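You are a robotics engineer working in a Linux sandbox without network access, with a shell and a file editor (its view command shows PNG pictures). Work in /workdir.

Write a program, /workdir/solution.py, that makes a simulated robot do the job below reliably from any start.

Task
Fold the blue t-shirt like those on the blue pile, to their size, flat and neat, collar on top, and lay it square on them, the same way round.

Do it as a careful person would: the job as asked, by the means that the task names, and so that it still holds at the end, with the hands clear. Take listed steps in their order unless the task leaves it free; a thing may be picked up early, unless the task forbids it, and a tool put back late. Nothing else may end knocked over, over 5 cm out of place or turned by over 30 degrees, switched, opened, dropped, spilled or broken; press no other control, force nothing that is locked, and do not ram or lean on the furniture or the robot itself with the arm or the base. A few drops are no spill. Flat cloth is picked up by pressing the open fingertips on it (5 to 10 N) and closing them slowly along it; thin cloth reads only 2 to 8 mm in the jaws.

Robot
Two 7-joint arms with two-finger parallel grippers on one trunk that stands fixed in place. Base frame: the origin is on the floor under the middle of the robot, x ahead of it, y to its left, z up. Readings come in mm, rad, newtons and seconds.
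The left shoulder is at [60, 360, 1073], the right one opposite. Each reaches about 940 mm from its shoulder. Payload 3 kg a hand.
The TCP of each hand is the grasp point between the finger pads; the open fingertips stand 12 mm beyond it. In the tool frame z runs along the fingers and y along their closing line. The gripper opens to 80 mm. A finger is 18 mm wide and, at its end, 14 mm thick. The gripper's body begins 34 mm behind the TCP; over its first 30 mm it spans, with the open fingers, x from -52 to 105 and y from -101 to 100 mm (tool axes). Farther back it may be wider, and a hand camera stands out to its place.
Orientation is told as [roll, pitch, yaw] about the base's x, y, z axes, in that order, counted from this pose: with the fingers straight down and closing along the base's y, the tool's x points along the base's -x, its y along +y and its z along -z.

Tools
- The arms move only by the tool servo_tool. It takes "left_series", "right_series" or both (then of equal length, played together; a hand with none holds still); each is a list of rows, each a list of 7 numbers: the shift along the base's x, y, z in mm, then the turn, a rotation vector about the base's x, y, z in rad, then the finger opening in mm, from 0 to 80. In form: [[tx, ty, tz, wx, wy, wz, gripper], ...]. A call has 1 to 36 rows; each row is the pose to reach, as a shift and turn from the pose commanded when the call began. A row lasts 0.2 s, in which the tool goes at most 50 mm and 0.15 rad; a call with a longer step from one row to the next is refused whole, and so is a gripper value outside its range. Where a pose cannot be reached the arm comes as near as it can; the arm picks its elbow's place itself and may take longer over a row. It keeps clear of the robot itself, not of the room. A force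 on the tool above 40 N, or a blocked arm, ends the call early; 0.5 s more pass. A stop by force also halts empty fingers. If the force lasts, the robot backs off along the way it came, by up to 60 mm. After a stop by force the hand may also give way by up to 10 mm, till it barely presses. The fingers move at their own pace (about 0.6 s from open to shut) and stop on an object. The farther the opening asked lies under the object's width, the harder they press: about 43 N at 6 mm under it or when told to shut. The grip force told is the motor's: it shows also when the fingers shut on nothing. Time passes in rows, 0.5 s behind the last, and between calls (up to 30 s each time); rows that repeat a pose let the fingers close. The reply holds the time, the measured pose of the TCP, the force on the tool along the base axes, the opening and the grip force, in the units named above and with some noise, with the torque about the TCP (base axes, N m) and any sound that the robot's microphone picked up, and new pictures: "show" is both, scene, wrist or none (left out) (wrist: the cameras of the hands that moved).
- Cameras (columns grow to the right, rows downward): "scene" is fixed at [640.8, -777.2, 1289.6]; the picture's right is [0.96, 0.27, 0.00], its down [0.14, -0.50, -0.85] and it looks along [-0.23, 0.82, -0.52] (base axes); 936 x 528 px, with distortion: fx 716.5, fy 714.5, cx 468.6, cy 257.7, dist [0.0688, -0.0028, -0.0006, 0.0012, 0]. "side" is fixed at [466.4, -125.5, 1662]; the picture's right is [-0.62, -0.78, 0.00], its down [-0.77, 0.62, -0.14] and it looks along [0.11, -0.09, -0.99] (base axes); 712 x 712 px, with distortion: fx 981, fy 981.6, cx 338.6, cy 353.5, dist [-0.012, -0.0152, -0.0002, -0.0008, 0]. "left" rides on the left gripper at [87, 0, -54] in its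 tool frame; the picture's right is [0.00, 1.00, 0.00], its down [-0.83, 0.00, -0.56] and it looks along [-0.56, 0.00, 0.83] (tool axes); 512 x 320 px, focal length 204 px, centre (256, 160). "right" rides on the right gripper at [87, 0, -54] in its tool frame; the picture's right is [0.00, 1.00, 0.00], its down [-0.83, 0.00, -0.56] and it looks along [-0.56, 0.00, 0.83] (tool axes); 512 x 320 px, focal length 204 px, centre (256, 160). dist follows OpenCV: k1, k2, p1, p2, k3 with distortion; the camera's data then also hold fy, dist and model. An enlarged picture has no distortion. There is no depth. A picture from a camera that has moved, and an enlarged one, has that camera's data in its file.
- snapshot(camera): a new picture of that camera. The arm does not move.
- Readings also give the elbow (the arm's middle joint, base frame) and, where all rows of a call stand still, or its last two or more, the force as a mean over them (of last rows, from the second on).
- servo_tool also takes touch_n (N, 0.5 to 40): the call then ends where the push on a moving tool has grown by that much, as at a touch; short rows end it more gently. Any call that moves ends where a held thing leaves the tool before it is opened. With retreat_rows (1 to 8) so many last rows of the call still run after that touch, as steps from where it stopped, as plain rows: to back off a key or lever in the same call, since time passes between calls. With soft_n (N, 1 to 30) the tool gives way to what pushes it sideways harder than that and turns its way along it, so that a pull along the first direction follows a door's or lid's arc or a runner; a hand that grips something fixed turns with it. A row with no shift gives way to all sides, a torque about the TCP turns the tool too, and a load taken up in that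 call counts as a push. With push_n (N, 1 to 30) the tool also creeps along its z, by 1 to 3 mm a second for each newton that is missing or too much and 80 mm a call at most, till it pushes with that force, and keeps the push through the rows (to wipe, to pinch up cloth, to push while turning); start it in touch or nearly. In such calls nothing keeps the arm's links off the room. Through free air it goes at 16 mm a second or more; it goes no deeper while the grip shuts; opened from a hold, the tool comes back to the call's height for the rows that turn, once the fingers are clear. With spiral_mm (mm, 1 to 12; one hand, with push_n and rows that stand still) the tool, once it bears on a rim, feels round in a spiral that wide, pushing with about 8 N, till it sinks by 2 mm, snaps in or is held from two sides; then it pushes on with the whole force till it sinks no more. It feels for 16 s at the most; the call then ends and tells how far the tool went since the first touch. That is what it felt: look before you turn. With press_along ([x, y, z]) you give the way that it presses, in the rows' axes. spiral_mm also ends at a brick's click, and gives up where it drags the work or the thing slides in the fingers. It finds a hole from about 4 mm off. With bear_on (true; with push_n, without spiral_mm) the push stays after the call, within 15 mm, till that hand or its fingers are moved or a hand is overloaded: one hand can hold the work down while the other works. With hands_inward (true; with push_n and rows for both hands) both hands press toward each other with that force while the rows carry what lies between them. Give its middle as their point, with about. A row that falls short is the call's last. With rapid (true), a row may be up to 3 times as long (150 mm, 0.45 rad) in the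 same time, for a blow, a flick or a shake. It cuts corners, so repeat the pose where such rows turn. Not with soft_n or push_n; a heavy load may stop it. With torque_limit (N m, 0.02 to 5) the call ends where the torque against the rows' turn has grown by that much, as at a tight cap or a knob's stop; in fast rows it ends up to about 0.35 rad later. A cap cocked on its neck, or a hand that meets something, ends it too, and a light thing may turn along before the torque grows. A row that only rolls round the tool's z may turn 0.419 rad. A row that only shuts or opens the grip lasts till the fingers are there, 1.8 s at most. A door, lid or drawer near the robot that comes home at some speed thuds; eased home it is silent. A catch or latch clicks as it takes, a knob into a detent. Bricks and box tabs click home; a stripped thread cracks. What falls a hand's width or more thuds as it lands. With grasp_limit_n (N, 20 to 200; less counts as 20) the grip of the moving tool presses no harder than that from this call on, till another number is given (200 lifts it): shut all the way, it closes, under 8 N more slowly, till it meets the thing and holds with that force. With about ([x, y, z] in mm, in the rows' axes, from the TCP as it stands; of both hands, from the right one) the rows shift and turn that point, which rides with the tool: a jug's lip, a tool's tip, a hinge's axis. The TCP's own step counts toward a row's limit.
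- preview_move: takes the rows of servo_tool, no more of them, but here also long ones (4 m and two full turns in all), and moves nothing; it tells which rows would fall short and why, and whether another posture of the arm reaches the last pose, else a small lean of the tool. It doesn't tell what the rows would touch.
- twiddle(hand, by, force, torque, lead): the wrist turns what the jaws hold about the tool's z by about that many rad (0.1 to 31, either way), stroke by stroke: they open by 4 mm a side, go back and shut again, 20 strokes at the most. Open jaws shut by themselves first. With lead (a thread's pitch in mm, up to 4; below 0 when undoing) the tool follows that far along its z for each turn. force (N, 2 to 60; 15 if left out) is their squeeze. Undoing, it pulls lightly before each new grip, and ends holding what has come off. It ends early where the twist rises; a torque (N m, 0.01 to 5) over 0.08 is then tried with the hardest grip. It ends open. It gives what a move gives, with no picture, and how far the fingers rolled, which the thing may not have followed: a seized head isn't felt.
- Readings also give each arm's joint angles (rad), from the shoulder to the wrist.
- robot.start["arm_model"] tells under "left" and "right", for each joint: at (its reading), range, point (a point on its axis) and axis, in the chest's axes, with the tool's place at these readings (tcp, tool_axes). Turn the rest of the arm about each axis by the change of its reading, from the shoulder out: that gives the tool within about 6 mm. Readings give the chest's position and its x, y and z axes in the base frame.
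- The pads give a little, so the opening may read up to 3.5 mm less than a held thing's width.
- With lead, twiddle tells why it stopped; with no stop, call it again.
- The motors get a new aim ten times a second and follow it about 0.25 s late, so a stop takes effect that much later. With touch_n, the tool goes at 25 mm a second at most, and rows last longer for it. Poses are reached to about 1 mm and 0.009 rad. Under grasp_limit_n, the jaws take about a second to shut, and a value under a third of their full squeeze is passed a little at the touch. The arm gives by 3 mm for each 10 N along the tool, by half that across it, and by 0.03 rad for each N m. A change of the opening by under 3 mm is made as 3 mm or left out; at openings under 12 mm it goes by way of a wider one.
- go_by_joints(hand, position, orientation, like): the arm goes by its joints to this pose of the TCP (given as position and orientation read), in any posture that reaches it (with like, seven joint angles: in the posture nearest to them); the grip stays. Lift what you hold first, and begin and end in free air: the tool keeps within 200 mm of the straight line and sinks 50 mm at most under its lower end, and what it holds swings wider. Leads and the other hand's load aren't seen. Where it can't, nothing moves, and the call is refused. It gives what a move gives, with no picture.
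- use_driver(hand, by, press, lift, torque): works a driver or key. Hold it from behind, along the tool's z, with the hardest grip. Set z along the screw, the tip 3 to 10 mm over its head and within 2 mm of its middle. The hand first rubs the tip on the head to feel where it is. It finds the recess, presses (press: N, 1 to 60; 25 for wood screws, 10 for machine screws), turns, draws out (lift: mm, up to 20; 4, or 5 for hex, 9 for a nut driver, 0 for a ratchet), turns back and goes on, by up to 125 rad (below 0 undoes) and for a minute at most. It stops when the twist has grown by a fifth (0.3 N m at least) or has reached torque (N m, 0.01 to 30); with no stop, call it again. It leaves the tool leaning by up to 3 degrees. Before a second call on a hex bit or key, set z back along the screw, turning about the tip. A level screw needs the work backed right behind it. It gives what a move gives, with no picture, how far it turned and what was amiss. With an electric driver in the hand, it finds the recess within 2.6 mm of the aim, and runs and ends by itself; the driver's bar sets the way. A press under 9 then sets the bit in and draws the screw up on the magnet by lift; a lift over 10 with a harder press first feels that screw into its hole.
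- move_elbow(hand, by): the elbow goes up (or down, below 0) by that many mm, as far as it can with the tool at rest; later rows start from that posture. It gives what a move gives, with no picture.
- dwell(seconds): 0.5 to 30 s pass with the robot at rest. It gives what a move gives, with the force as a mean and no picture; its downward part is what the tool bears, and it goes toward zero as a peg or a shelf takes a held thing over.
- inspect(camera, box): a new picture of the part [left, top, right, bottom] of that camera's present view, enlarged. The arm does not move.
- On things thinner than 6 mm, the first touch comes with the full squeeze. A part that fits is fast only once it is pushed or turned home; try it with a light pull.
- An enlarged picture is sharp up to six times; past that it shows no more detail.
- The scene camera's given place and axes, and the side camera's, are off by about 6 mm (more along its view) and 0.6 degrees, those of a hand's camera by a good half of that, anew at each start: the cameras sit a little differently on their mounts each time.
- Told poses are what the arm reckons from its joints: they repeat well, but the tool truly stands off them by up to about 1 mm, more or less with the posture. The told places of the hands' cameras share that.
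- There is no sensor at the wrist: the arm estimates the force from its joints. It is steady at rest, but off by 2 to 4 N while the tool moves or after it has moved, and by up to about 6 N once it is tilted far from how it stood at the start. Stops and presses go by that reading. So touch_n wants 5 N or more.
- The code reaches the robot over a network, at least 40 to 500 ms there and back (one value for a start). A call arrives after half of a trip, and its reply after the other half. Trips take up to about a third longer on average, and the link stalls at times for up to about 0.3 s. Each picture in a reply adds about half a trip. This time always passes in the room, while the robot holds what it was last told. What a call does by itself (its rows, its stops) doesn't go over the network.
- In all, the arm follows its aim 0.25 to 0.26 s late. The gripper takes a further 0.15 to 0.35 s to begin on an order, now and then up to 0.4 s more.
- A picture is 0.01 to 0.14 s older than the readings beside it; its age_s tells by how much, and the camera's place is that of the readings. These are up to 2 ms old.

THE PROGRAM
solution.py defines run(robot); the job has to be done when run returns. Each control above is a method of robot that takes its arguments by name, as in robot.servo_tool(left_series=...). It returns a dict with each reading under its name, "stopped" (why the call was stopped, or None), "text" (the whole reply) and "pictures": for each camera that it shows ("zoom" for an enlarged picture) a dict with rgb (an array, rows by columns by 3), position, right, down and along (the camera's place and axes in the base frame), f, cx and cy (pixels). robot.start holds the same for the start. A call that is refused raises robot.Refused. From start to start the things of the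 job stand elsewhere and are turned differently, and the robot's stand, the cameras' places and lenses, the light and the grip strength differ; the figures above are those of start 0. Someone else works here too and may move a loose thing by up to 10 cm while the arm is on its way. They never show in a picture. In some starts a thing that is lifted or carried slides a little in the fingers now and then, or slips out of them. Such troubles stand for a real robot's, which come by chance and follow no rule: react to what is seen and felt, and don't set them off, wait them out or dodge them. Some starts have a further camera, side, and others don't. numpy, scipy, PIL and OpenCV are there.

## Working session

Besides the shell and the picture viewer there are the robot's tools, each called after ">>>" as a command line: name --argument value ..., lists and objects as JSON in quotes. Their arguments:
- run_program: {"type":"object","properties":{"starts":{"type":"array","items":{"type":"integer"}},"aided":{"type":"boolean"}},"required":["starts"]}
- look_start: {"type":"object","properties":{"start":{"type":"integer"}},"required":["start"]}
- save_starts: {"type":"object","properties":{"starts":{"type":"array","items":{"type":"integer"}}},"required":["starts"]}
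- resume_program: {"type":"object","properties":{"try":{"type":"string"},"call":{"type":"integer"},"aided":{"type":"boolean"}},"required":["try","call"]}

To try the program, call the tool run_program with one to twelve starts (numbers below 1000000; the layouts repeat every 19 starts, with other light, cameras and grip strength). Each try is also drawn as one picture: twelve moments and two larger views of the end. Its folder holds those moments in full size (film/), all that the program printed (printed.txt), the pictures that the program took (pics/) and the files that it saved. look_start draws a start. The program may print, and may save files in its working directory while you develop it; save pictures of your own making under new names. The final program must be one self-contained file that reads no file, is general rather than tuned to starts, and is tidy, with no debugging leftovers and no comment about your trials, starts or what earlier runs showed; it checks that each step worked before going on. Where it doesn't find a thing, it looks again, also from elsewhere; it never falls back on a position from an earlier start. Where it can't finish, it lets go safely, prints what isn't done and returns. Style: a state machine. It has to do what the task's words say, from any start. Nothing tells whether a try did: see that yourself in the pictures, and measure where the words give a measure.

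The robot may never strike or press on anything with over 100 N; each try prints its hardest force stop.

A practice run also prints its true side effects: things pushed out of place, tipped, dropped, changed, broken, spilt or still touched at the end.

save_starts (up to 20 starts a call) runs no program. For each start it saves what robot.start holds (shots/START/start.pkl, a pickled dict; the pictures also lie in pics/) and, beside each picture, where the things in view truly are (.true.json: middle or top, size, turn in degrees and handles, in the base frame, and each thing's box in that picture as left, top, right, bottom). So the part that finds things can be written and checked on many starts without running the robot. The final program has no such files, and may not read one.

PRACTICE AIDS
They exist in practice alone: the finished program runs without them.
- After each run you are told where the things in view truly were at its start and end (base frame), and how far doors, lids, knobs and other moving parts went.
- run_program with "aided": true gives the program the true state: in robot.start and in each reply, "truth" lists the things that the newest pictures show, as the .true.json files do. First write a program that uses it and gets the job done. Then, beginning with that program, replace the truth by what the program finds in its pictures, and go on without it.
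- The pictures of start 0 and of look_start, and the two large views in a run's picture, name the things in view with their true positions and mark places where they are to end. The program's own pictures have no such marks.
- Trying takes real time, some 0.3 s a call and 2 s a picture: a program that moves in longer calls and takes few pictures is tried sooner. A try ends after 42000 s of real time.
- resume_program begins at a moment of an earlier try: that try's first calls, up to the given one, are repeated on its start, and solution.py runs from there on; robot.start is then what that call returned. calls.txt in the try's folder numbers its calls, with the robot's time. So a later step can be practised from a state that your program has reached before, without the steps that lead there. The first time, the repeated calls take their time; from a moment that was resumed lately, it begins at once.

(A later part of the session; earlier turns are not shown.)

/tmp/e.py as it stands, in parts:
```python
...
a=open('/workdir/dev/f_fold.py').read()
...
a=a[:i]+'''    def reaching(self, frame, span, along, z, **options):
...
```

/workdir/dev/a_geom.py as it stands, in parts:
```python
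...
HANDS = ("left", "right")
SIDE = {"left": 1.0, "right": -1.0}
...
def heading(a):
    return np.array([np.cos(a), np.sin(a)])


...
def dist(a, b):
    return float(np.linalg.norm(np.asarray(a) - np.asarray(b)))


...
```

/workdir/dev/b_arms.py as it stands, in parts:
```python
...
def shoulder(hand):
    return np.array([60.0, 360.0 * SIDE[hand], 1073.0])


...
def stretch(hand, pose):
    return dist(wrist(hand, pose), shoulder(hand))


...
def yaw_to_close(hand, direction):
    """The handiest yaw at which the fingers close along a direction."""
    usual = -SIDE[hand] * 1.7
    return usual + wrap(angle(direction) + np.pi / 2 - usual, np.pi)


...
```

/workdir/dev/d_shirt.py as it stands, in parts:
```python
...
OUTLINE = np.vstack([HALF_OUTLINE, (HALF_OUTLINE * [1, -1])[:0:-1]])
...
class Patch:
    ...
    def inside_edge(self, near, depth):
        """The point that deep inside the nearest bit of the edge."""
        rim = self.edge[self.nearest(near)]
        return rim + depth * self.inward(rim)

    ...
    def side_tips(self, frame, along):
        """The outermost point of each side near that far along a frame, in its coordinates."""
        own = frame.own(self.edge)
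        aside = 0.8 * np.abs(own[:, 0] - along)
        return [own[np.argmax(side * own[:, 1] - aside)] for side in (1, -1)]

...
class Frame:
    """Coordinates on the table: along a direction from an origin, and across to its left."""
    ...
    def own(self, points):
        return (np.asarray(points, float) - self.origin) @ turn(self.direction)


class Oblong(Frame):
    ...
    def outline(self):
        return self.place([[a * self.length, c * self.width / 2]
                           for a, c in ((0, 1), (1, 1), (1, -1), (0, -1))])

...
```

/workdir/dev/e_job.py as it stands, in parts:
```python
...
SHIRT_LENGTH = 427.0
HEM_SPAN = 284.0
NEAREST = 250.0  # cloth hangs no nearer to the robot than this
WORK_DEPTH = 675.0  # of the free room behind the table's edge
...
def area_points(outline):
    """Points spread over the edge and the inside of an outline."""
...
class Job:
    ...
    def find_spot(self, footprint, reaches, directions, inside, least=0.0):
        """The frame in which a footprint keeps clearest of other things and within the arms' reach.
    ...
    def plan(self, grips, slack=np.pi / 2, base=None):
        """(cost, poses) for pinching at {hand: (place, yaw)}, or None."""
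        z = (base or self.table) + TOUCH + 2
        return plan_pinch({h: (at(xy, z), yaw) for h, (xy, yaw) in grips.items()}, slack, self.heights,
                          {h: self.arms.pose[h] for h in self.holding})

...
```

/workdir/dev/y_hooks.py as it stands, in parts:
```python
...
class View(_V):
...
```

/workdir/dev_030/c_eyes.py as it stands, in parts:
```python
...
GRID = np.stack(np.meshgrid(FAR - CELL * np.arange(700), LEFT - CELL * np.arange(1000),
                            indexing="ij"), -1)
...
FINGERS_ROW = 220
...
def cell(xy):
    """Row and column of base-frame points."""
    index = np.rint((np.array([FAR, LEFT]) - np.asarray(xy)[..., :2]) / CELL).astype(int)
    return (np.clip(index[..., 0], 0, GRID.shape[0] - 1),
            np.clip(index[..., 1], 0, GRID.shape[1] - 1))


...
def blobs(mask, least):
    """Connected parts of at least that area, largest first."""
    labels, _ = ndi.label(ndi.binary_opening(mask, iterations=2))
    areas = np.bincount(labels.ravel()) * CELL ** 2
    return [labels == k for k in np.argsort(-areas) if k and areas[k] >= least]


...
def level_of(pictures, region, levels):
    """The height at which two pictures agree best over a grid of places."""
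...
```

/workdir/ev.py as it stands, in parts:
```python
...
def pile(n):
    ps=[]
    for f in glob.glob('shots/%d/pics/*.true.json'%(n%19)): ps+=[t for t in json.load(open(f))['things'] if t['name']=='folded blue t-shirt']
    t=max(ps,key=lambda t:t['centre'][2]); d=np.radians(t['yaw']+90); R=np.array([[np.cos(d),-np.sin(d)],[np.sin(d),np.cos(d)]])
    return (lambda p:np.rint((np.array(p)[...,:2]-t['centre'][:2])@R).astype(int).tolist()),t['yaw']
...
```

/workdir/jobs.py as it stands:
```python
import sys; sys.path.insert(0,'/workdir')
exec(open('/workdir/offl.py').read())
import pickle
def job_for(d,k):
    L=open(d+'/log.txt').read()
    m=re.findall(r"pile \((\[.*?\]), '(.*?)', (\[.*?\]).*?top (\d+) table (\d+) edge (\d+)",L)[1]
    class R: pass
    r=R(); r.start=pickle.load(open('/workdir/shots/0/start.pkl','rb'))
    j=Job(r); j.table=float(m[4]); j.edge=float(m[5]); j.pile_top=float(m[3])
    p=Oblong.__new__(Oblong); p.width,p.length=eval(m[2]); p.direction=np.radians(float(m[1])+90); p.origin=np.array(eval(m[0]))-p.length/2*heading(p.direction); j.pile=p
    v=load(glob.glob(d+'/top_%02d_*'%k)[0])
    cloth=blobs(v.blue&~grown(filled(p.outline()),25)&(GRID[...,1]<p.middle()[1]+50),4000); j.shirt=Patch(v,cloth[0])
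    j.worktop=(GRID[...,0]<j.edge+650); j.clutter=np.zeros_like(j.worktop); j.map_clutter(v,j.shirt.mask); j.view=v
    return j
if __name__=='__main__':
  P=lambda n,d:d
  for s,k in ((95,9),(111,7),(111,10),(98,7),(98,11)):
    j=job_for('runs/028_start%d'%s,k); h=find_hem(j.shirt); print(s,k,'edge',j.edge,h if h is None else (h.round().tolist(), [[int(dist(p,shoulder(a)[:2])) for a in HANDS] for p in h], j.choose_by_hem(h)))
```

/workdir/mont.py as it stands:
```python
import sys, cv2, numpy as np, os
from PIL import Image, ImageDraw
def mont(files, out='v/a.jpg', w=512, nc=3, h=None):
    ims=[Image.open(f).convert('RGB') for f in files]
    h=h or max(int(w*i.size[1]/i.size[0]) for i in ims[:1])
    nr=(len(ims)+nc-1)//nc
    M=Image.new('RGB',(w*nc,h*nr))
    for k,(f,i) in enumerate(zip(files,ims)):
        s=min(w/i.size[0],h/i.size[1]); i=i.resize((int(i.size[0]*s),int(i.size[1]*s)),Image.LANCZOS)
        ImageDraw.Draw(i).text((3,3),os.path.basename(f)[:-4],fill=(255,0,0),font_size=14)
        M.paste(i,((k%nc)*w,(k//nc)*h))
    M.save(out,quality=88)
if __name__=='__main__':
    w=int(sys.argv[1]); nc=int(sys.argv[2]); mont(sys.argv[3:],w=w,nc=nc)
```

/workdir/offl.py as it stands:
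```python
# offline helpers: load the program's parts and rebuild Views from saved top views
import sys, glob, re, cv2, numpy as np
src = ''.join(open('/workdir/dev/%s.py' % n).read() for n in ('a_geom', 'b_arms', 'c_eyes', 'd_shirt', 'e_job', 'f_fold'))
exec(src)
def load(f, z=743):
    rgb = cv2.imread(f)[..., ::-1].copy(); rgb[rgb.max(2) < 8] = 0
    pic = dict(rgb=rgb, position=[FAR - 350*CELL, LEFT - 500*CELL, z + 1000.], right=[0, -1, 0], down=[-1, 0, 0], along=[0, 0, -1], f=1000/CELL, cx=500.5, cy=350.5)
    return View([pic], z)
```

View /workdir/v/a.jpg

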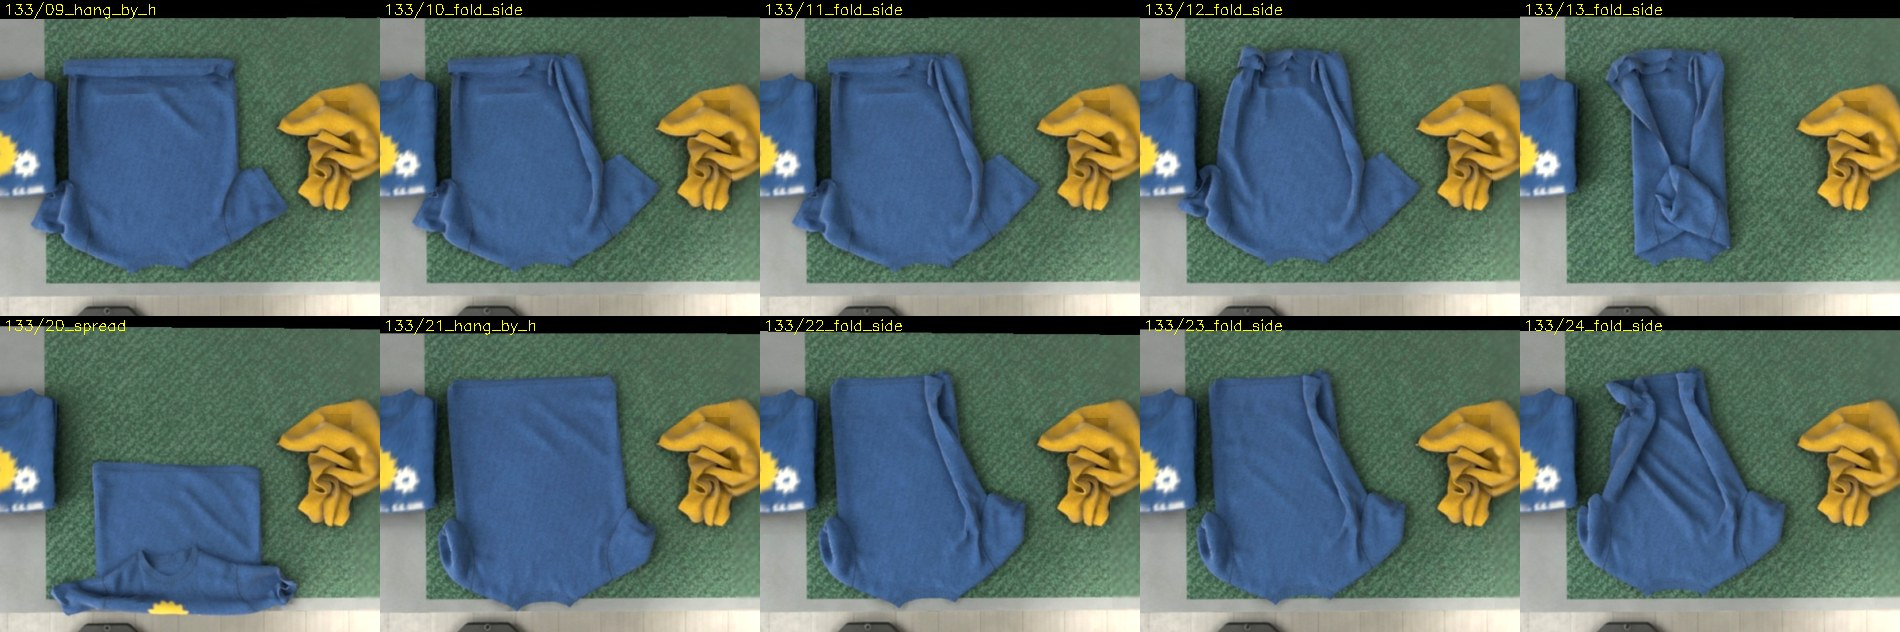

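```bash
cd /workdir && grep -n -A16 "flat True" runs/034_start133/log.txt | tail -18 | cut -c1-200; cat > /tmp/t.py <<'E'
exec(open('/workdir/jobs.py').read().split("if __name__")[0])
j=job_for('runs/034_start133',9); j.axis=Frame([479,-234],0.04); j.folds=1
print(j.pile.outline().round(), j.table, j.pile_top)
tip=j.shirt.side_tips(j.axis,380)[0]; print(tip)
across=heading(j.axis.direction+np.pi/2); crease=88
for nearer in range(0,90,10):
    place=j.shirt.inside_edge(j.axis.place(tip-[nearer,0]),13); src=j.axis.own(place); tg=j.axis.place([src[0],2*crease-src[1]])
    print(nearer,place.round(),tg.round(),[[ (lambda r: r and (round(r[0],2), r[1][h][3:6].round(1).tolist()))(j.plan({h:(p,yaw_to_close(h,across))},0.8)) for p in (place,tg)] for h in HANDS])
for x in (760,780,800,820,840,860):
  print(x,[int(stretch('right',np.array([x,-75,755,yaw,*(l*heading(yaw)),40]))) for yaw in (np.pi,np.pi+.39) for l in (0,-.2,-.4,-.6)])
E
python3 /tmp/t.py
```

```text
--
129:   flat True fit 0.84 ([439, -243], np.float64(0.05))
130-[6312/758 #245] fold_sides
131-   pinch {'r': ([825, -368, 755], 2.9, [3.2, -0.0, -0.0], -0.2)}
132-   let go {'r': ([819, -254, 764], 2.9)}
133-   look 22 area 120 gear None ([[865, -78, 744], [860, -271, 757], [608, -406, 741], [582, -42, 742], [459, -246, 742]], 0.8, 773.0)
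134-[6373/783 #255] fold_sides
135-   pinch {'r': ([775, -92, 757], 0.0, [2.4, 0.3, -0.3], -0.1)}
136-   let go {'r': ([775, -92, 757], 0.0)}
137-   look 23 area 120 gear None ([[865, -74, 745], [861, -268, 757], [608, -405, 741], [591, -39, 742], [465, -239, 742]], 0.8, 773.0)
138-[6424/803 #264] fold_sides
139-   pinch {'r': ([796, -92, 757], 2.0, [2.4, 0.3, -0.3], -0.1)}
140-   let go {'r': ([798, -183, 765], 1.9)}
141-   look 24 area 106 gear None ([[844, -136, 763], [869, -258, 757], [609, -405, 741], [625, -41, 742], [477, -226, 742]], 0.7, 780.0)
142-[6489/828 #274] fold_sides
143-   pinch {'l': ([588, -67, 755], 6.7, [-3.1, -0.0, -0.0], 0.1)}
144-   let go {'l': ([576, -205, 764], 6.4)}
145-   pinch {'r': ([611, -407, 755], 6.7, [3.2, -0.0, -0.0], -0.1)}
[[621. 127.]
 [841. 134.]
 [847. -47.]
 [627. -54.]] 739.0 778.0
[379.27215156 147.5206805 ]
0 [854. -84.] [ 857. -177.] [[None, None], [None, (np.float64(0.5), [3.2, 0.2, 0.0])]]
10 [846. -85.] [ 850. -178.] [[None, None], [None, (np.float64(0.3), [3.2, 0.2, 0.0])]]
20 [832. -85.] [ 836. -178.] [[None, None], [None, (np.float64(0.3), [3.2, 0.2, 0.0])]]
30 [823. -86.] [ 827. -178.] [[None, None], [None, (np.float64(0.3), [3.2, 0.2, 0.0])]]
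40 [811. -86.] [ 815. -179.] [[None, None], [None, (np.float64(0.0), [3.2, -0.0, -0.0])]]
50 [802. -86.] [ 806. -179.] [[None, None], [None, (np.float64(0.0), [3.2, -0.0, -0.0])]]
60 [793. -86.] [ 797. -180.] [[None, None], [None, (np.float64(0.0), [3.2, -0.0, -0.0])]]
70 [782. -88.] [ 786. -179.] [[None, None], [None, (np.float64(0.0), [3.2, -0.0, -0.0])]]
80 [773. -88.] [ 777. -180.] [[None, None], [None, (np.float64(0.0), [3.2, -0.0, -0.0])]]
760 [676, 644, 619, 603, 676, 642, 615, 599]
780 [695, 662, 637, 621, 695, 660, 633, 617]
800 [713, 681, 655, 638, 713, 678, 651, 634]
820 [732, 699, 673, 656, 732, 697, 669, 652]
840 [750, 717, 691, 674, 750, 715, 688, 670]
860 [769, 735, 709, 692, 769, 733, 706, 688]
```

```bash
cd /workdir && cat > lay19.py <<'E'
# lay19.py : hem spot and room beside the body in all layouts
exec(open('/workdir/jobs.py').read().split("if __name__")[0])
def all_jobs():
    D={}
    for d in sorted(glob.glob('/workdir/runs/0[123]*_start*')):
        if glob.glob(d+'/top_03_start.jpg') and len(re.findall(r"pile \(\[",open(d+'/log.txt').read()))>1: D[int(d.split('start')[1])%19]=d
    for n in sorted(D):
        j=job_for(D[n],3); g=GRID[blobs(ndi.binary_closing(j.view.green,iterations=3),60000)[0]]; low,high=np.percentile(g,[.2,99.8],axis=0); j.middle=(low+high)/2+[0,130]; j.arms.bound=j.edge+WORK_DEPTH
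        yield n,D[n],j
if __name__=='__main__':
  for n,d,j in all_jobs():
    reaches=[(h,[SHIRT_LENGTH-17,HEM_SPAN/2*SIDE[h]],885) for h in HANDS]; row=[]
    for fp in (area_points(OUTLINE), np.vstack([area_points(OUTLINE),[[a,s*183] for a in range(300,420,20) for s in (1,-1)]])):
        sp=j.find_spot(fp,reaches,np.linspace(-.4,.4,9),[[50,70],[50,-70]],NEAREST+160)
        row.append('%s %.1f room %s sleeve %s reach %s'%(sp.origin.round(),sp.direction,[int(min(j.room[cell(sp.place([a,s*161]))] for a in (360,380,400))) for s in (1,-1)],[int(j.room[cell(sp.place([135,s*195]))]) for s in (1,-1)],[int(dist(sp.place(p),shoulder(h)[:2])) for h,p,_ in reaches]))
    print(n,int(j.edge),' | '.join(row))
E
python3 lay19.py; grep -h -c "pile (" runs/03[04]*/log.txt | tr '\n' ' '; python3 - <<'E'
import glob,re,numpy as np
for d in sorted(glob.glob('/workdir/runs/0[23]*_start*')):
    try: L=open(d+'/log.txt').read()
    except: continue
    m=re.findall(r"pile \((\[.*?\]), '(.*?)', (\[.*?\]), '(.*?)'",L)
    if len(m)>2: print(d[14:],[(list(np.subtract(eval(a[0]),eval(m[1][0])).tolist()),round(float(a[1])-float(m[1][1]),1),np.subtract(eval(a[2]),eval(m[1][2])).tolist(),a[3]) for a in m[2:]])
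E
```

```text
0 440 [ 436. -261.] 0.1 room [13, 89] sleeve [75, 66] reach [886, 798] | [ 436. -282.] 0.1 room [34, 72] sleeve [77, 49] reach [896, 798]
1 338 [ 362. -188.] 0.0 room [113, 83] sleeve [44, 67] reach [819, 713] | [ 362. -188.] 0.0 room [113, 83] sleeve [44, 67] reach [819, 713]
2 387 [373. -51.] 0.0 room [21, 53] sleeve [78, 80] reach [771, 742] | [373. -62.] 0.0 room [31, 44] sleeve [87, 73] reach [775, 739]
3 339 [ 362. -292.] 0.0 room [155, 83] sleeve [64, 65] reach [876, 716] | [ 362. -292.] 0.0 room [155, 83] sleeve [64, 65] reach [876, 716]
4 388 [ 373. -177.] 0.0 room [108, 25] sleeve [30, 60] reach [823, 724] | [ 384. -188.] 0.1 room [82, 61] sleeve [28, 41] reach [804, 749]
5 340 [ 362. -208.] 0.0 room [141, 69] sleeve [52, 47] reach [830, 712] | [ 362. -208.] 0.0 room [141, 69] sleeve [52, 47] reach [830, 712]
6 291 [362. -62.] 0.0 room [128, 105] sleeve [26, 39] reach [765, 729] | [362. -62.] 0.0 room [128, 105] sleeve [26, 39] reach [765, 729]
7 390 [ 384. -177.] 0.0 room [47, 124] sleeve [92, 139] reach [833, 734] | [ 384. -188.] 0.0 room [57, 114] sleeve [94, 130] reach [838, 734]
8 336 [ 362. -135.] 0.0 room [118, 57] sleeve [46, 37] reach [795, 717] | [ 362. -135.] 0.0 room [118, 57] sleeve [46, 37] reach [795, 717]
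9 340 [362. -20.] 0.0 room [90, 66] sleeve [61, 46] reach [751, 739] | [362.  -9.] 0.0 room [81, 73] sleeve [56, 55] reach [747, 742]
10 435 [ 426. -146.] 0.0 room [13, 102] sleeve [87, 116] reach [856, 778] | [ 426. -177.] 0.0 room [43, 73] sleeve [115, 91] reach [870, 776]
11 441 [ 436. -250.] 0.1 room [68, 103] sleeve [57, 83] reach [880, 798] | [ 436. -250.] 0.1 room [68, 103] sleeve [57, 83] reach [880, 798]
12 483 [ 478. -166.] 0.1 room [62, 128] sleeve [68, 106] reach [881, 845] | [ 478. -166.] 0.1 room [62, 128] sleeve [68, 106] reach [881, 845]
14 240 [373.  12.] -0.1 room [103, 128] sleeve [56, 61] reach [775, 731] | [373.  12.] -0.1 room [103, 128] sleeve [56, 61] reach [775, 731]
15 240 [362. -20.] 0.0 room [127, 127] sleeve [33, 40] reach [751, 739] | [362. -20.] 0.0 room [127, 127] sleeve [33, 40] reach [751, 739]
16 422 [ 436. -376.] 0.3 room [110, 207] sleeve [46, 46] reach [869, 810] | [ 436. -376.] 0.3 room [110, 207] sleeve [46, 46] reach [869, 810]
17 442 [ 436. -166.] 0.0 room [52, 45] sleeve [56, 63] reach [875, 787] | [ 436. -166.] 0.0 room [52, 45] sleeve [56, 63] reach [875, 787]
18 286 [362. -51.] 0.0 room [162, 120] sleeve [53, 57] reach [761, 731] | [362. -51.] 0.0 room [162, 120] sleeve [53, 57] reach [761, 731]
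2 3 3 3 3 3 3 3 3 3 3 2 2 3 3 3 3 4 2 3 3 3 3 4 020_start52 [([-1, 1], 0.0, [0, -2], '0.96')]
021_start58 [([1, 0], 0.1, [0, -1], '0.92')]
021_start59 [([1, 0], 0.0, [0, -2], '0.93')]
021_start66 [([1, 0], 0.2, [0, 0], '0.93')]
021_start68 [([0, 0], -0.1, [-1, -1], '0.93'), ([-11, 12], -1.4, [17, 13], '0.95')]
021_start69 [([0, 0], -0.1, [0, 1], '0.92'), ([1, -6], -93.1, [28, 19], '0.93')]
021_start72 [([0, 0], -0.4, [0, 0], '0.94')]
024_start66 [([-1, -1], 0.2, [0, 0], '0.92')]
025_start66 [([0, -1], 0.1, [-1, 1], '0.92'), ([4, 3], 0.8, [0, -2], '0.93')]
026_start66 [([1, 0], 0.0, [0, -1], '0.93')]
027_start76 [([1, -1], 0.3, [0, -1], '0.93'), ([-11, -2], -0.7, [0, 3], '0.92')]
027_start78 [([-1, 0], 0.0, [1, 0], '0.92'), ([-18, 9], 1.3, [0, 0], '0.92')]
027_start79 [([0, 0], -0.1, [0, 0], '0.93')]
027_start82 [([0, 0], 0.0, [-1, 0], '0.92')]
027_start88 [([3, 9], 3.3, [-1, 0], '0.93'), ([-10, 1], 3.2, [0, 1], '0.93')]
027_start90 [([1, 0], -0.2, [0, 1], '0.93'), ([-7, 1], 1.1, [1, 5], '0.92'), ([-7, 1], 0.8, [0, 1], '0.93'), ([-7, 1], 0.9, [1, 3], '0.93'), ([-8, 1], 0.9, [0, 2], '0.93'), ([-8, 0], 1.2, [2, 5], '0.92'), ([-7, 1], 0.9, [0, 2], '0.92'), ([-7, 0], 1.0, [1, 3], '0.93'), ([-8, 1], 0.8, [1, 3], '0.92'), ([-7, 0], 1.4, [2, 4], '0.92'), ([-8, 1], 0.8, [0, 2], '0.92'), ([-6, 1], 1.0, [2, 5], '0.92'), ([-7, 1], 0.8, [1, 3], '0.92'), ([-7, 1], 0.9, [1, 3], '0.93'), ([-8, 1], 0.6, [0, 1], '0.93'), ([-6, 0], 1.2, [2, 5], '0.92'), ([-6, 1], 1.0, [1, 3], '0.92'), ([-6, 0], 1.3, [2, 4], '0.93'), ([-7, 1], 0.8, [1, 1], '0.93'), ([-7, 1], 1.0, [1, 3], '0.93'), ([-7, 1], 0.8, [0, 1], '0.93'), ([-6, 1], 0.7, [1, 4], '0.93'), ([-7, 1], 0.7, [0, 0], '0.93'), ([-6, 1], 0.8, [1, 4], '0.93'), ([-6, 1], 0.8, [0, 1], '0.92'), ([-7, 1], 0.7, [1, 3], '0.93'), ([-7, 1], 0.8, [0, 1],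 '0.93'), ([-6, 1], 1.0, [1, 5], '0.92'), ([-6, 1], 0.8, [0, 1], '0.93')]
027_start93 [([0, 0], -0.1, [0, -1], '0.92')]
028_start101 [([0, 1], -0.3, [0, 0], '0.92')]
028_start102 [([0, -1], 0.2, [0, 2], '0.92')]
028_start107 [([0, 0], 0.1, [0, 0], '0.92')]
028_start109 [([0, -1], 0.0, [0, -1], '0.93')]
028_start99 [([3, 2], -1.5, [1, -4], '0.93')]
030_start115 [([0, 1], -0.2, [0, 1], '0.92')]
030_start117 [([-2, 0], -1.3, [0, 1], '0.92')]
030_start119 [([0, 0], 0.0, [1, 0], '0.92')]
030_start120 [([0, 0], 0.1, [0, 0], '0.93')]
030_start123 [([1, 1], 0.2, [0, -2], '0.93')]
030_start124 [([0, 0], 0.0, [0, 0], '0.92')]
030_start126 [([-1, 0], 0.0, [0, 1], '0.92')]
030_start128 [([1, 0], -0.3, [0, 1], '0.92')]
030_start129 [([-1, 1], -0.4, [0, 0], '0.92')]
030_start130 [([-1, 1], 0.2, [0, 1], '0.92')]
034_start135 [([1, -1], -0.2, [0, -3], '0.93')]
034_start136 [([0, -1], 0.1, [0, -1], '0.93')]
034_start138 [([0, 1], 0.1, [0, 1], '0.92')]
034_start139 [([0, 0], -0.2, [0, 0], '0.93')]
034_start140 [([0, 0], 0.0, [0, -1], '0.92'), ([0, 0], 0.2, [0, -1], '0.92')]
034_start143 [([0, 1], 0.4, [0, -1], '0.92')]
034_start145 [([-1, -1], 0.0, [0, 0], '0.92')]
034_start147 [([1, 0], 0.1, [0, -1], '0.93')]
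034_start149 [([0, 0], 0.2, [0, 0], '0.92')]
034_start150 [([1, 0], -0.1, [0, -2], '0.93'), ([-5, -1], -0.5, [0, -2], '0.93')]
```

```bash
cd /workdir && for d in runs/0[23]*_start*; do n=${d##*start}; e=$(grep -m1 -o "edge [0-9]*" $d/log.txt 2>/dev/null); echo "$((n%19)) $e"; done | sort -n | awk '{a[$1]=a[$1]" "$3} END {for (k in a) print k, a[k]}' | sort -n; python3 mont.py 800 2 runs/034_start149/pics/003_right.png runs/034_start149/pics/005_right.png runs/034_start149/top_03_start.jpg runs/034_start149/pics/000_scene.png
```

```text
0  435 440 440 440 441 444
1  336 338 422
2  384 387 390
3  334 336 339 340
4  388 394
5  338 340
6  280 282 282 285 291 417
7  386 388 390 390
8  336
9  338 338 338 338 340 340 340 340 342 344
10  435 438 438 440
11  441
12  483 484 490 490 492 494 494 494
14  237 238 238 240 242 242
15  231 231 232 232 232 240 243
16  338 338 342 422 422
17  434 435 435 435 435 440 442 444 444
18  286
```

View /workdir/v/a.jpg

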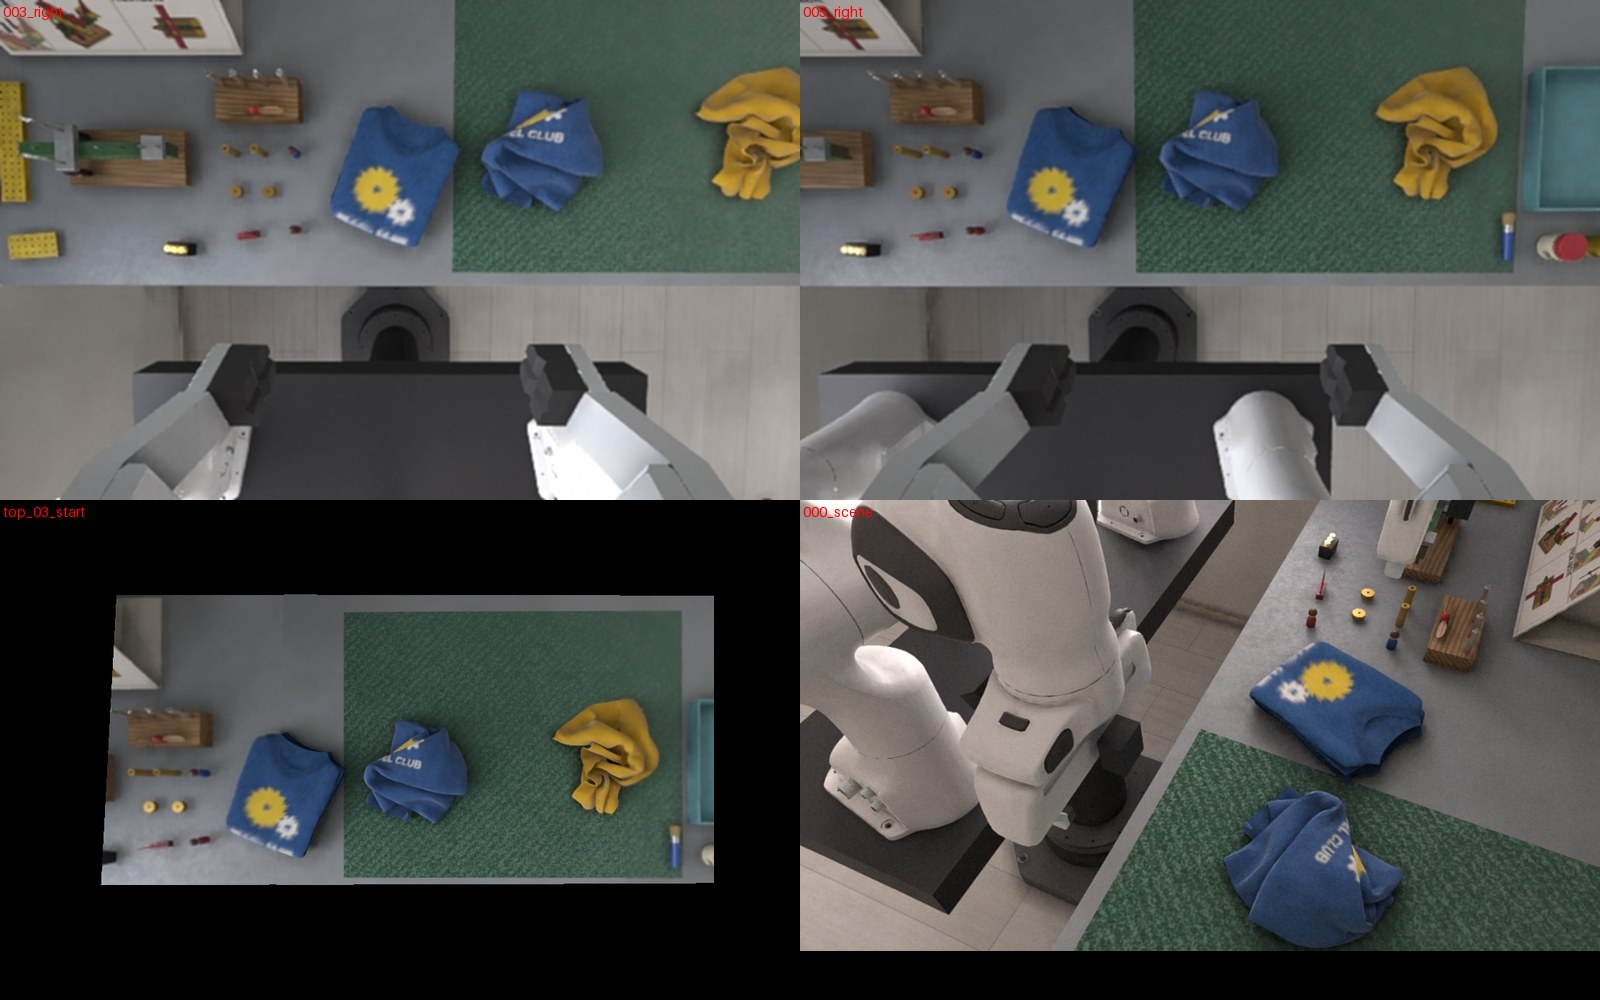

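```bash
cd /workdir && grep -l -E "edge (422|417)" runs/0[23]*/log.txt | while read f; do echo $f; head -4 $f | cut -c1-200; done; head -16 runs/034_start149/calls.txt; cat > /tmp/t.py <<'E'
exec(open('/workdir/offl.py').read())
import json
def pic(f):
    j=json.load(open(f[:-4]+'.json')); j['rgb']=cv2.imread(f)[:FINGERS_ROW,:,::-1].copy(); return j
for d in sorted(glob.glob('runs/03[04]_*'))+sorted(glob.glob('runs/02[78]_*')):
    ps=[pic(f) for f in sorted(glob.glob(d+'/pics/*_right.png'))[1:3]]
    x,y=430,-20; z=1003
    rows, columns = cell([[x + 380, y + 150], [x + 50, y - 370]])
    rough = level_of(ps, GRID[rows[0]:rows[1], columns[0]:columns[1]], np.arange(z - 550, z - 50, 5.0))
    v=View(ps,rough); m=blobs(ndi.binary_closing(v.green, iterations=3), 60000)
    print(d[5:],rough,m and np.percentile(GRID[m[0]],[.2,99.8],axis=0).round().tolist(), re.search(r'#(\d+)\] find_pile',open(d+'/log.txt').read())[1])
E
python3 /tmp/t.py
```

```text
runs/028_start101/log.txt
[0/0 #0] survey
[48/51 #15] find_pile
   pile ([583, 271], '-62.3', [180, 222], '0.92') top 779 table 739 edge 417
   pile ([583, 270], '-62.2', [181, 221], '0.92') top 778 table 739 edge 417
runs/028_start111/log.txt
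[0/0 #0] survey
   move_elbow left [-0.1 -0.4 -0.4  2.2 -0.2  1.3 -2.3]
[78/84 #24] find_pile
   pile ([539, -12], '-112.5', [180, 220], '0.92') top 779 table 739 edge 422
runs/028_start96/log.txt
[0/0 #0] survey
[72/86 #23] find_pile
   move_elbow right [ 0.  -0.4 -0.5  2.2 -0.2  1.3 -2.3]
   pile ([610, 151], '-73.6', [180, 221], '0.92') top 779 table 739 edge 422
runs/034_start149/log.txt
[0/0 #0] survey
[41/52 #15] find_pile
   pile ([537, -13], '-112.3', [181, 224], '0.91') top 779 table 739 edge 422
   pile ([536, -13], '-112.5', [181, 223], '0.92') top 778 table 739 edge 422
1 6.0 s servo_tool
2 6.2 s snapshot
3 9.2 s servo_tool
4 9.4 s snapshot
5 15.9 s servo_tool
6 17.2 s servo_tool
7 25.8 s servo_tool
8 29.3 s servo_tool
9 34.6 s servo_tool
10 34.8 s snapshot
11 37.0 s servo_tool
12 37.2 s snapshot
13 43.6 s servo_tool
14 44.9 s servo_tool
15 52.1 s servo_tool
16 56.6 s servo_tool
030_start114 743.0 [[462.0, -724.0], [853.0, -20.0]] 8
030_start115 743.0 [[360.0, -672.0], [856.0, 32.0]] 7
030_start117 748.0 [[356.0, -777.0], [852.0, -72.0]] 8
030_start119 738.0 [[361.0, -675.0], [854.0, 26.0]] 8
030_start120 733.0 [[304.0, -531.0], [858.0, 177.0]] 7
030_start123 748.0 [[366.0, -476.0], [853.0, 228.0]] 8
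030_start124 743.0 [[460.0, -676.0], [852.0, 21.0]] 7
030_start126 738.0 [[516.0, -670.0], [858.0, 33.0]] 7
030_start128 743.0 [[259.0, -480.0], [814.0, 222.0]] 7
030_start129 738.0 [[262.0, -471.0], [818.0, 236.0]] 7
030_start130 743.0 [[360.0, -814.0], [853.0, -118.0]] 8
030_start131 748.0 [[457.0, -627.0], [854.0, 70.0]] 7
034_start133 788.0 [[458.0, -686.0], [824.0, -40.0]] 16
034_start135 743.0 [[409.0, -520.0], [856.0, 176.0]] 7
034_start136 733.0 [[361.0, -780.0], [860.0, -74.0]] 7
034_start138 738.0 [[362.0, -669.0], [858.0, 28.0]] 8
034_start139 738.0 [[314.0, -526.0], [854.0, 177.0]] 7
034_start140 748.0 [[412.0, -722.0], [852.0, -18.0]] 8
034_start142 738.0 [[362.0, -482.0], [860.0, 224.0]] 7
034_start143 738.0 [[457.0, -669.0], [859.0, 32.0]] 7
034_start145 733.0 [[505.0, -680.0], [859.0, 28.0]] 8
034_start147 743.0 [[262.0, -471.0], [820.0, 236.0]] 7
034_start149 783.0 [[366.0, -789.0], [826.0, -132.0]] 15
034_start150 738.0 [[464.0, -626.0], [859.0, 76.0]] 7
027_start76 743.0 [[457.0, -732.0], [850.0, -26.0]] 7
027_start78 738.0 [[412.0, -525.0], [859.0, 178.0]] 7
027_start79 743.0 [[362.0, -777.0], [854.0, -72.0]] 8
027_start82 743.0 [[306.0, -531.0], [853.0, 174.0]] 7
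027_start83 738.0 [[410.0, -732.0], [856.0, -24.0]] 8
027_start86 743.0 [[462.0, -675.0], [853.0, 30.0]] 7
027_start88 748.0 [[514.0, -676.0], [848.0, 26.0]] 8
027_start90 743.0 [[265.0, -480.0], [818.0, 225.0]] 7
027_start91 743.0 [[265.0, -472.0], [817.0, 228.0]] 7
027_start92 743.0 [[360.0, -822.0], [858.0, -122.0]] 8
027_start93 743.0 [[462.0, -622.0], [852.0, 78.0]] 7
027_start94 743.0 [[308.0, -531.0], [859.0, 171.0]] 7
028_start101 773.0 [[319.0, -513.0], [832.0, 146.0]] 15
028_start102 743.0 [[412.0, -714.0], [854.0, -22.0]] 7
028_start104 743.0 [[364.0, -472.0], [858.0, 232.0]] 7
028_start107 743.0 [[511.0, -666.0], [852.0, 32.0]] 7
028_start109 743.0 [[260.0, -480.0], [814.0, 222.0]] 7
028_start110 743.0 [[254.0, -472.0], [806.0, 226.0]] 7
028_start111 783.0 [[366.0, -784.0], [826.0, -128.0]] 24
028_start112 738.0 [[466.0, -624.0], [858.0, 81.0]] 7
028_start95 743.0 [[468.0, -724.0], [853.0, -22.0]] 8
028_start96 773.0 [[361.0, -642.0], [834.0, 15.0]] 23
028_start98 738.0 [[358.0, -776.0], [858.0, -74.0]] 8
028_start99 733.0 [[410.0, -618.0], [858.0, 87.0]] 8
```

```bash
cd /workdir && cp -r dev dev_034; for s in 145 149 139 150 136; do echo == $s; grep -A3 "fold_in_half" runs/034_start$s/log.txt | grep -E "pinch|oblong" | cut -c1-200; done; grep -h -B3 -A3 "held thing left" runs/034_*/log.txt | cut -c1-190
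```

```text
== 145
   oblong L 435 W 179 out 8 fill 0.95 [504, -172] 0.11 97/-86 94/-91 89/-90 88/-89 88/-87 88/-81 87/-77 gear None
   pinch {'l': ([534, -89, 758], 0.0, [-1.5, 0.0, -0.2], 0.2), 'r': ([541, -235, 758], 2.9, [1.6, -0.0, 0.2], -0.1)}
   oblong L 433 W 182 out 6 fill 0.94 [502, -174] 0.11 97/-88 95/-91 91/-92 90/-93 87/-89 85/-84 82/-81 gear None
   pinch {'l': ([531, -96, 758], 0.0, [-1.5, 0.0, -0.2], 0.2), 'r': ([549, -236, 757], 4.0, [1.7, -0.0, 0.2], -0.1)}
   oblong L 430 W 182 out 5 fill 0.94 [499, -172] 0.10 96/-90 94/-93 91/-92 91/-91 89/-89 87/-83 84/-80 gear None
   pinch {'l': ([529, -99, 758], 1.9, [-1.4, 0.0, -0.2], 0.2), 'r': ([552, -235, 758], 3.1, [1.7, -0.0, 0.2], -0.1)}
== 149
   oblong L 447 W 180 out 2 fill 0.92 [453, -335] 0.18 86/-74 90/-87 91/-91 91/-91 91/-91 89/-88 83/-83 gear None
   pinch {'l': ([459, -261, 756], 0.0, [-1.3, 0.1, -0.2], 0.5), 'r': ([498, -396, 756], 5.5, [1.9, -0.1, 0.2], -0.1)}
   oblong L 443 W 182 out 2 fill 0.93 [448, -336] 0.18 88/-79 91/-89 92/-92 93/-93 92/-92 88/-89 84/-84 gear None
   pinch {'l': ([464, -259, 756], 6.2, [-1.3, 0.1, -0.2], 0.5), 'r': ([506, -393, 757], 7.0, [1.9, -0.1, 0.2], -0.1)}
== 139
   oblong L 435 W 170 out 3 fill 0.97 [375, -65] -0.01 83/-86 84/-86 83/-85 88/-85 86/-82 85/-83 79/-83 gear None
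   pinch {'l': ([409, 5, 758], 2.1, [-1.6, -0.0, -0.2], 0.3), 'r': ([402, -136, 758], 6.6, [1.5, 0.0, 0.2], 0.5)}
== 150
   oblong L 436 W 169 out 5 fill 0.95 [464, -137] -0.03 89/-84 86/-84 82/-85 84/-84 83/-84 80/-76 74/-71 gear None
   pinch {'l': ([501, -63, 757], 2.5, [-1.6, -0.0, -0.2], 0.2), 'r': ([494, -207, 757], 2.1, [1.5, 0.0, 0.2], 0.1)}
   oblong L 428 W 175 out 3 fill 0.94 [489, -159] 0.05 86/-82 90/-82 89/-86 87/-89 86/-88 83/-88 59/-80 gear None
   pinch {'l': ([514, -87, 758], 1.9, [-1.5, 0.0, -0.2], 0.4), 'r': ([523, -230, 756], 3.2, [1.6, -0.0, 0.2], -0.3)}
== 136
   oblong L 432 W 178 out 2 fill 0.95 [382, -282] -0.03 89/-90 89/-90 89/-91 90/-87 89/-85 85/-83 79/-76 gear None
   pinch {'l': ([420, -210, 757], 6.0, [-1.6, -0.0, -0.2], 0.4), 'r': ([410, -354, 757], 5.3, [1.5, 0.0, 0.2], 0.4)}
[4737/517 #169] spread
   pinch {'l': ([685, -122, 754], 3.8, [-2.1, -0.0, -0.0], 0.0), 'r': ([487, -462, 756], 7.6, [1.0, 0.0, 0.0], -0.1)}
   spot [446, -272] 0.10
   !! #176 stopped in row 2 (right hand): the held thing left the tool; the commanded pose is now the measured one
   spot [446, -272] 0.10
[4990/549 #176] recover
   let go {'r': ([699, -483, 1236], 0.0)}
--
[6704/888 #294] spread
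   pinch {'l': ([489, -178, 759], 2.5, [-3.3, 0.6, -0.1], 0.1), 'r': ([874, -256, 757], 7.6, [2.9, 0.2, -0.0], -0.0)}
   spot [446, -272] 0.10
   !! #301 stopped in row 5 (right hand): the held thing left the tool; the commanded pose is now the measured one
   spot [446, -272] 0.10
[6833/921 #301] recover
   let go {'r': ([697, -483, 1235], 0.0)}
--
   look 14 area 36 gear [627, -210] ([[687, -243, 749], [692, -273, 747], [618, -264, 754], [616, -198, 748], [717, -256, 742]], 0.26, 782.0)
   oblong L 229 W 183 out 3 fill 0.88 [527, -217] -0.19 94/-95 92/-93 92/-91 91/-89 89/-87 86/-87 81/-70 gear [96, 26]
   COLLAR skew 0.09 [13, 22]
   !! #166 stopped in row 8 (left hand): the held thing left the tool; the commanded pose is now the measured one
   pinch {'l': ([559, -153, 762], 6.3, [-1.8, -0.0, -0.2], 0.5), 'r': ([531, -292, 761], 7.8, [1.4, 0.0, 0.2], 0.0)}
[5445/528 #167] lay_on_pile
   SIDES [98, 84]
--
[480/77 #32] spread
   pinch {'l': ([663, -71, 755], 8.8, [-3.3, -0.0, 0.0], 0.2)}
   spot [373, -20] 0.00
   !! #38 stopped in row 5 (left hand): the held thing left the tool; the commanded pose is now the measured one
   spot [373, -20] 0.00
[1074/103 #38] recover
   let go {'l': ([602, 200, 1234], 0.0)}
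--
[2316/209 #71] hang_by_hem
   pinch {'l': ([636, 114, 755], 3.6, [-1.6, -0.0, -0.0], -0.0), 'r': ([619, -161, 758], 8.6, [1.5, -0.0, -0.2], -0.3)}
   spot [373, 2] -0.10
   !! #77 stopped in row 3 (right hand): the held thing left the tool; the commanded pose is now the measured one
[2552/234 #77] recover
   let go {'r': ([617, -162, 871], 0.0)}
   move_elbow right [-0.1 -0.4 -0.4  2.2 -0.2  1.3 -2.3]
--
       {'left_position': [494.3, -282.7, 1186.2], 'left_orientation': [0.017, 0.535, -3.108], 'left_contact_force': [-0.1, -1.0, 0.8], 'left_torque': [0.15, -0.08, -0.35], 'left_grip_width':
   look 4 area 47 gear [525, -530] ([[602, -270, 742], [595, -295, 742], [519, -562, 746], [620, -553, 741], [544, -568, 838]], 0.31, 866.0)
[861/126 #43] spread
   !! #47 stopped in row 8 (left hand): the held thing left the tool; the commanded pose is now the measured one
   pinch {'l': ([569, -267, 757], 7.4, [-1.1, 0.1, -0.2], 0.1)}
   spot [446, -345] 0.20
   spot [446, -345] 0.20
```

```bash
cd /workdir && grep -B3 -A1 "PRESS" runs/0*/log.txt | sed -E "s/truth.*'top_z'/top_z/" | cut -c1-160 | head -40; python3 mont.py 620 3 runs/034_start{135,136,138,139,140,143,145,147,149}/shot_end*.jpg
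```

```text
runs/027_start79/log.txt-REPORT Done: the shirt lies folded on the pile.
runs/027_start79/log.txt-   top_z: 815.0, 'lies_open': 0.31}
runs/027_start79/log.txt-   CHECK along [-3, 10] across [19, 16] gear [-2, 3] pilegear [-149, 18]
runs/027_start79/log.txt:   PRESS 22 11
runs/027_start79/log.txt-   top_z: 815.0, 'lies_open': 0.31}
runs/027_start79/log.txt:   PRESS 70 11
runs/027_start79/log.txt-   top_z: 816.0, 'lies_open': 0.31}
```

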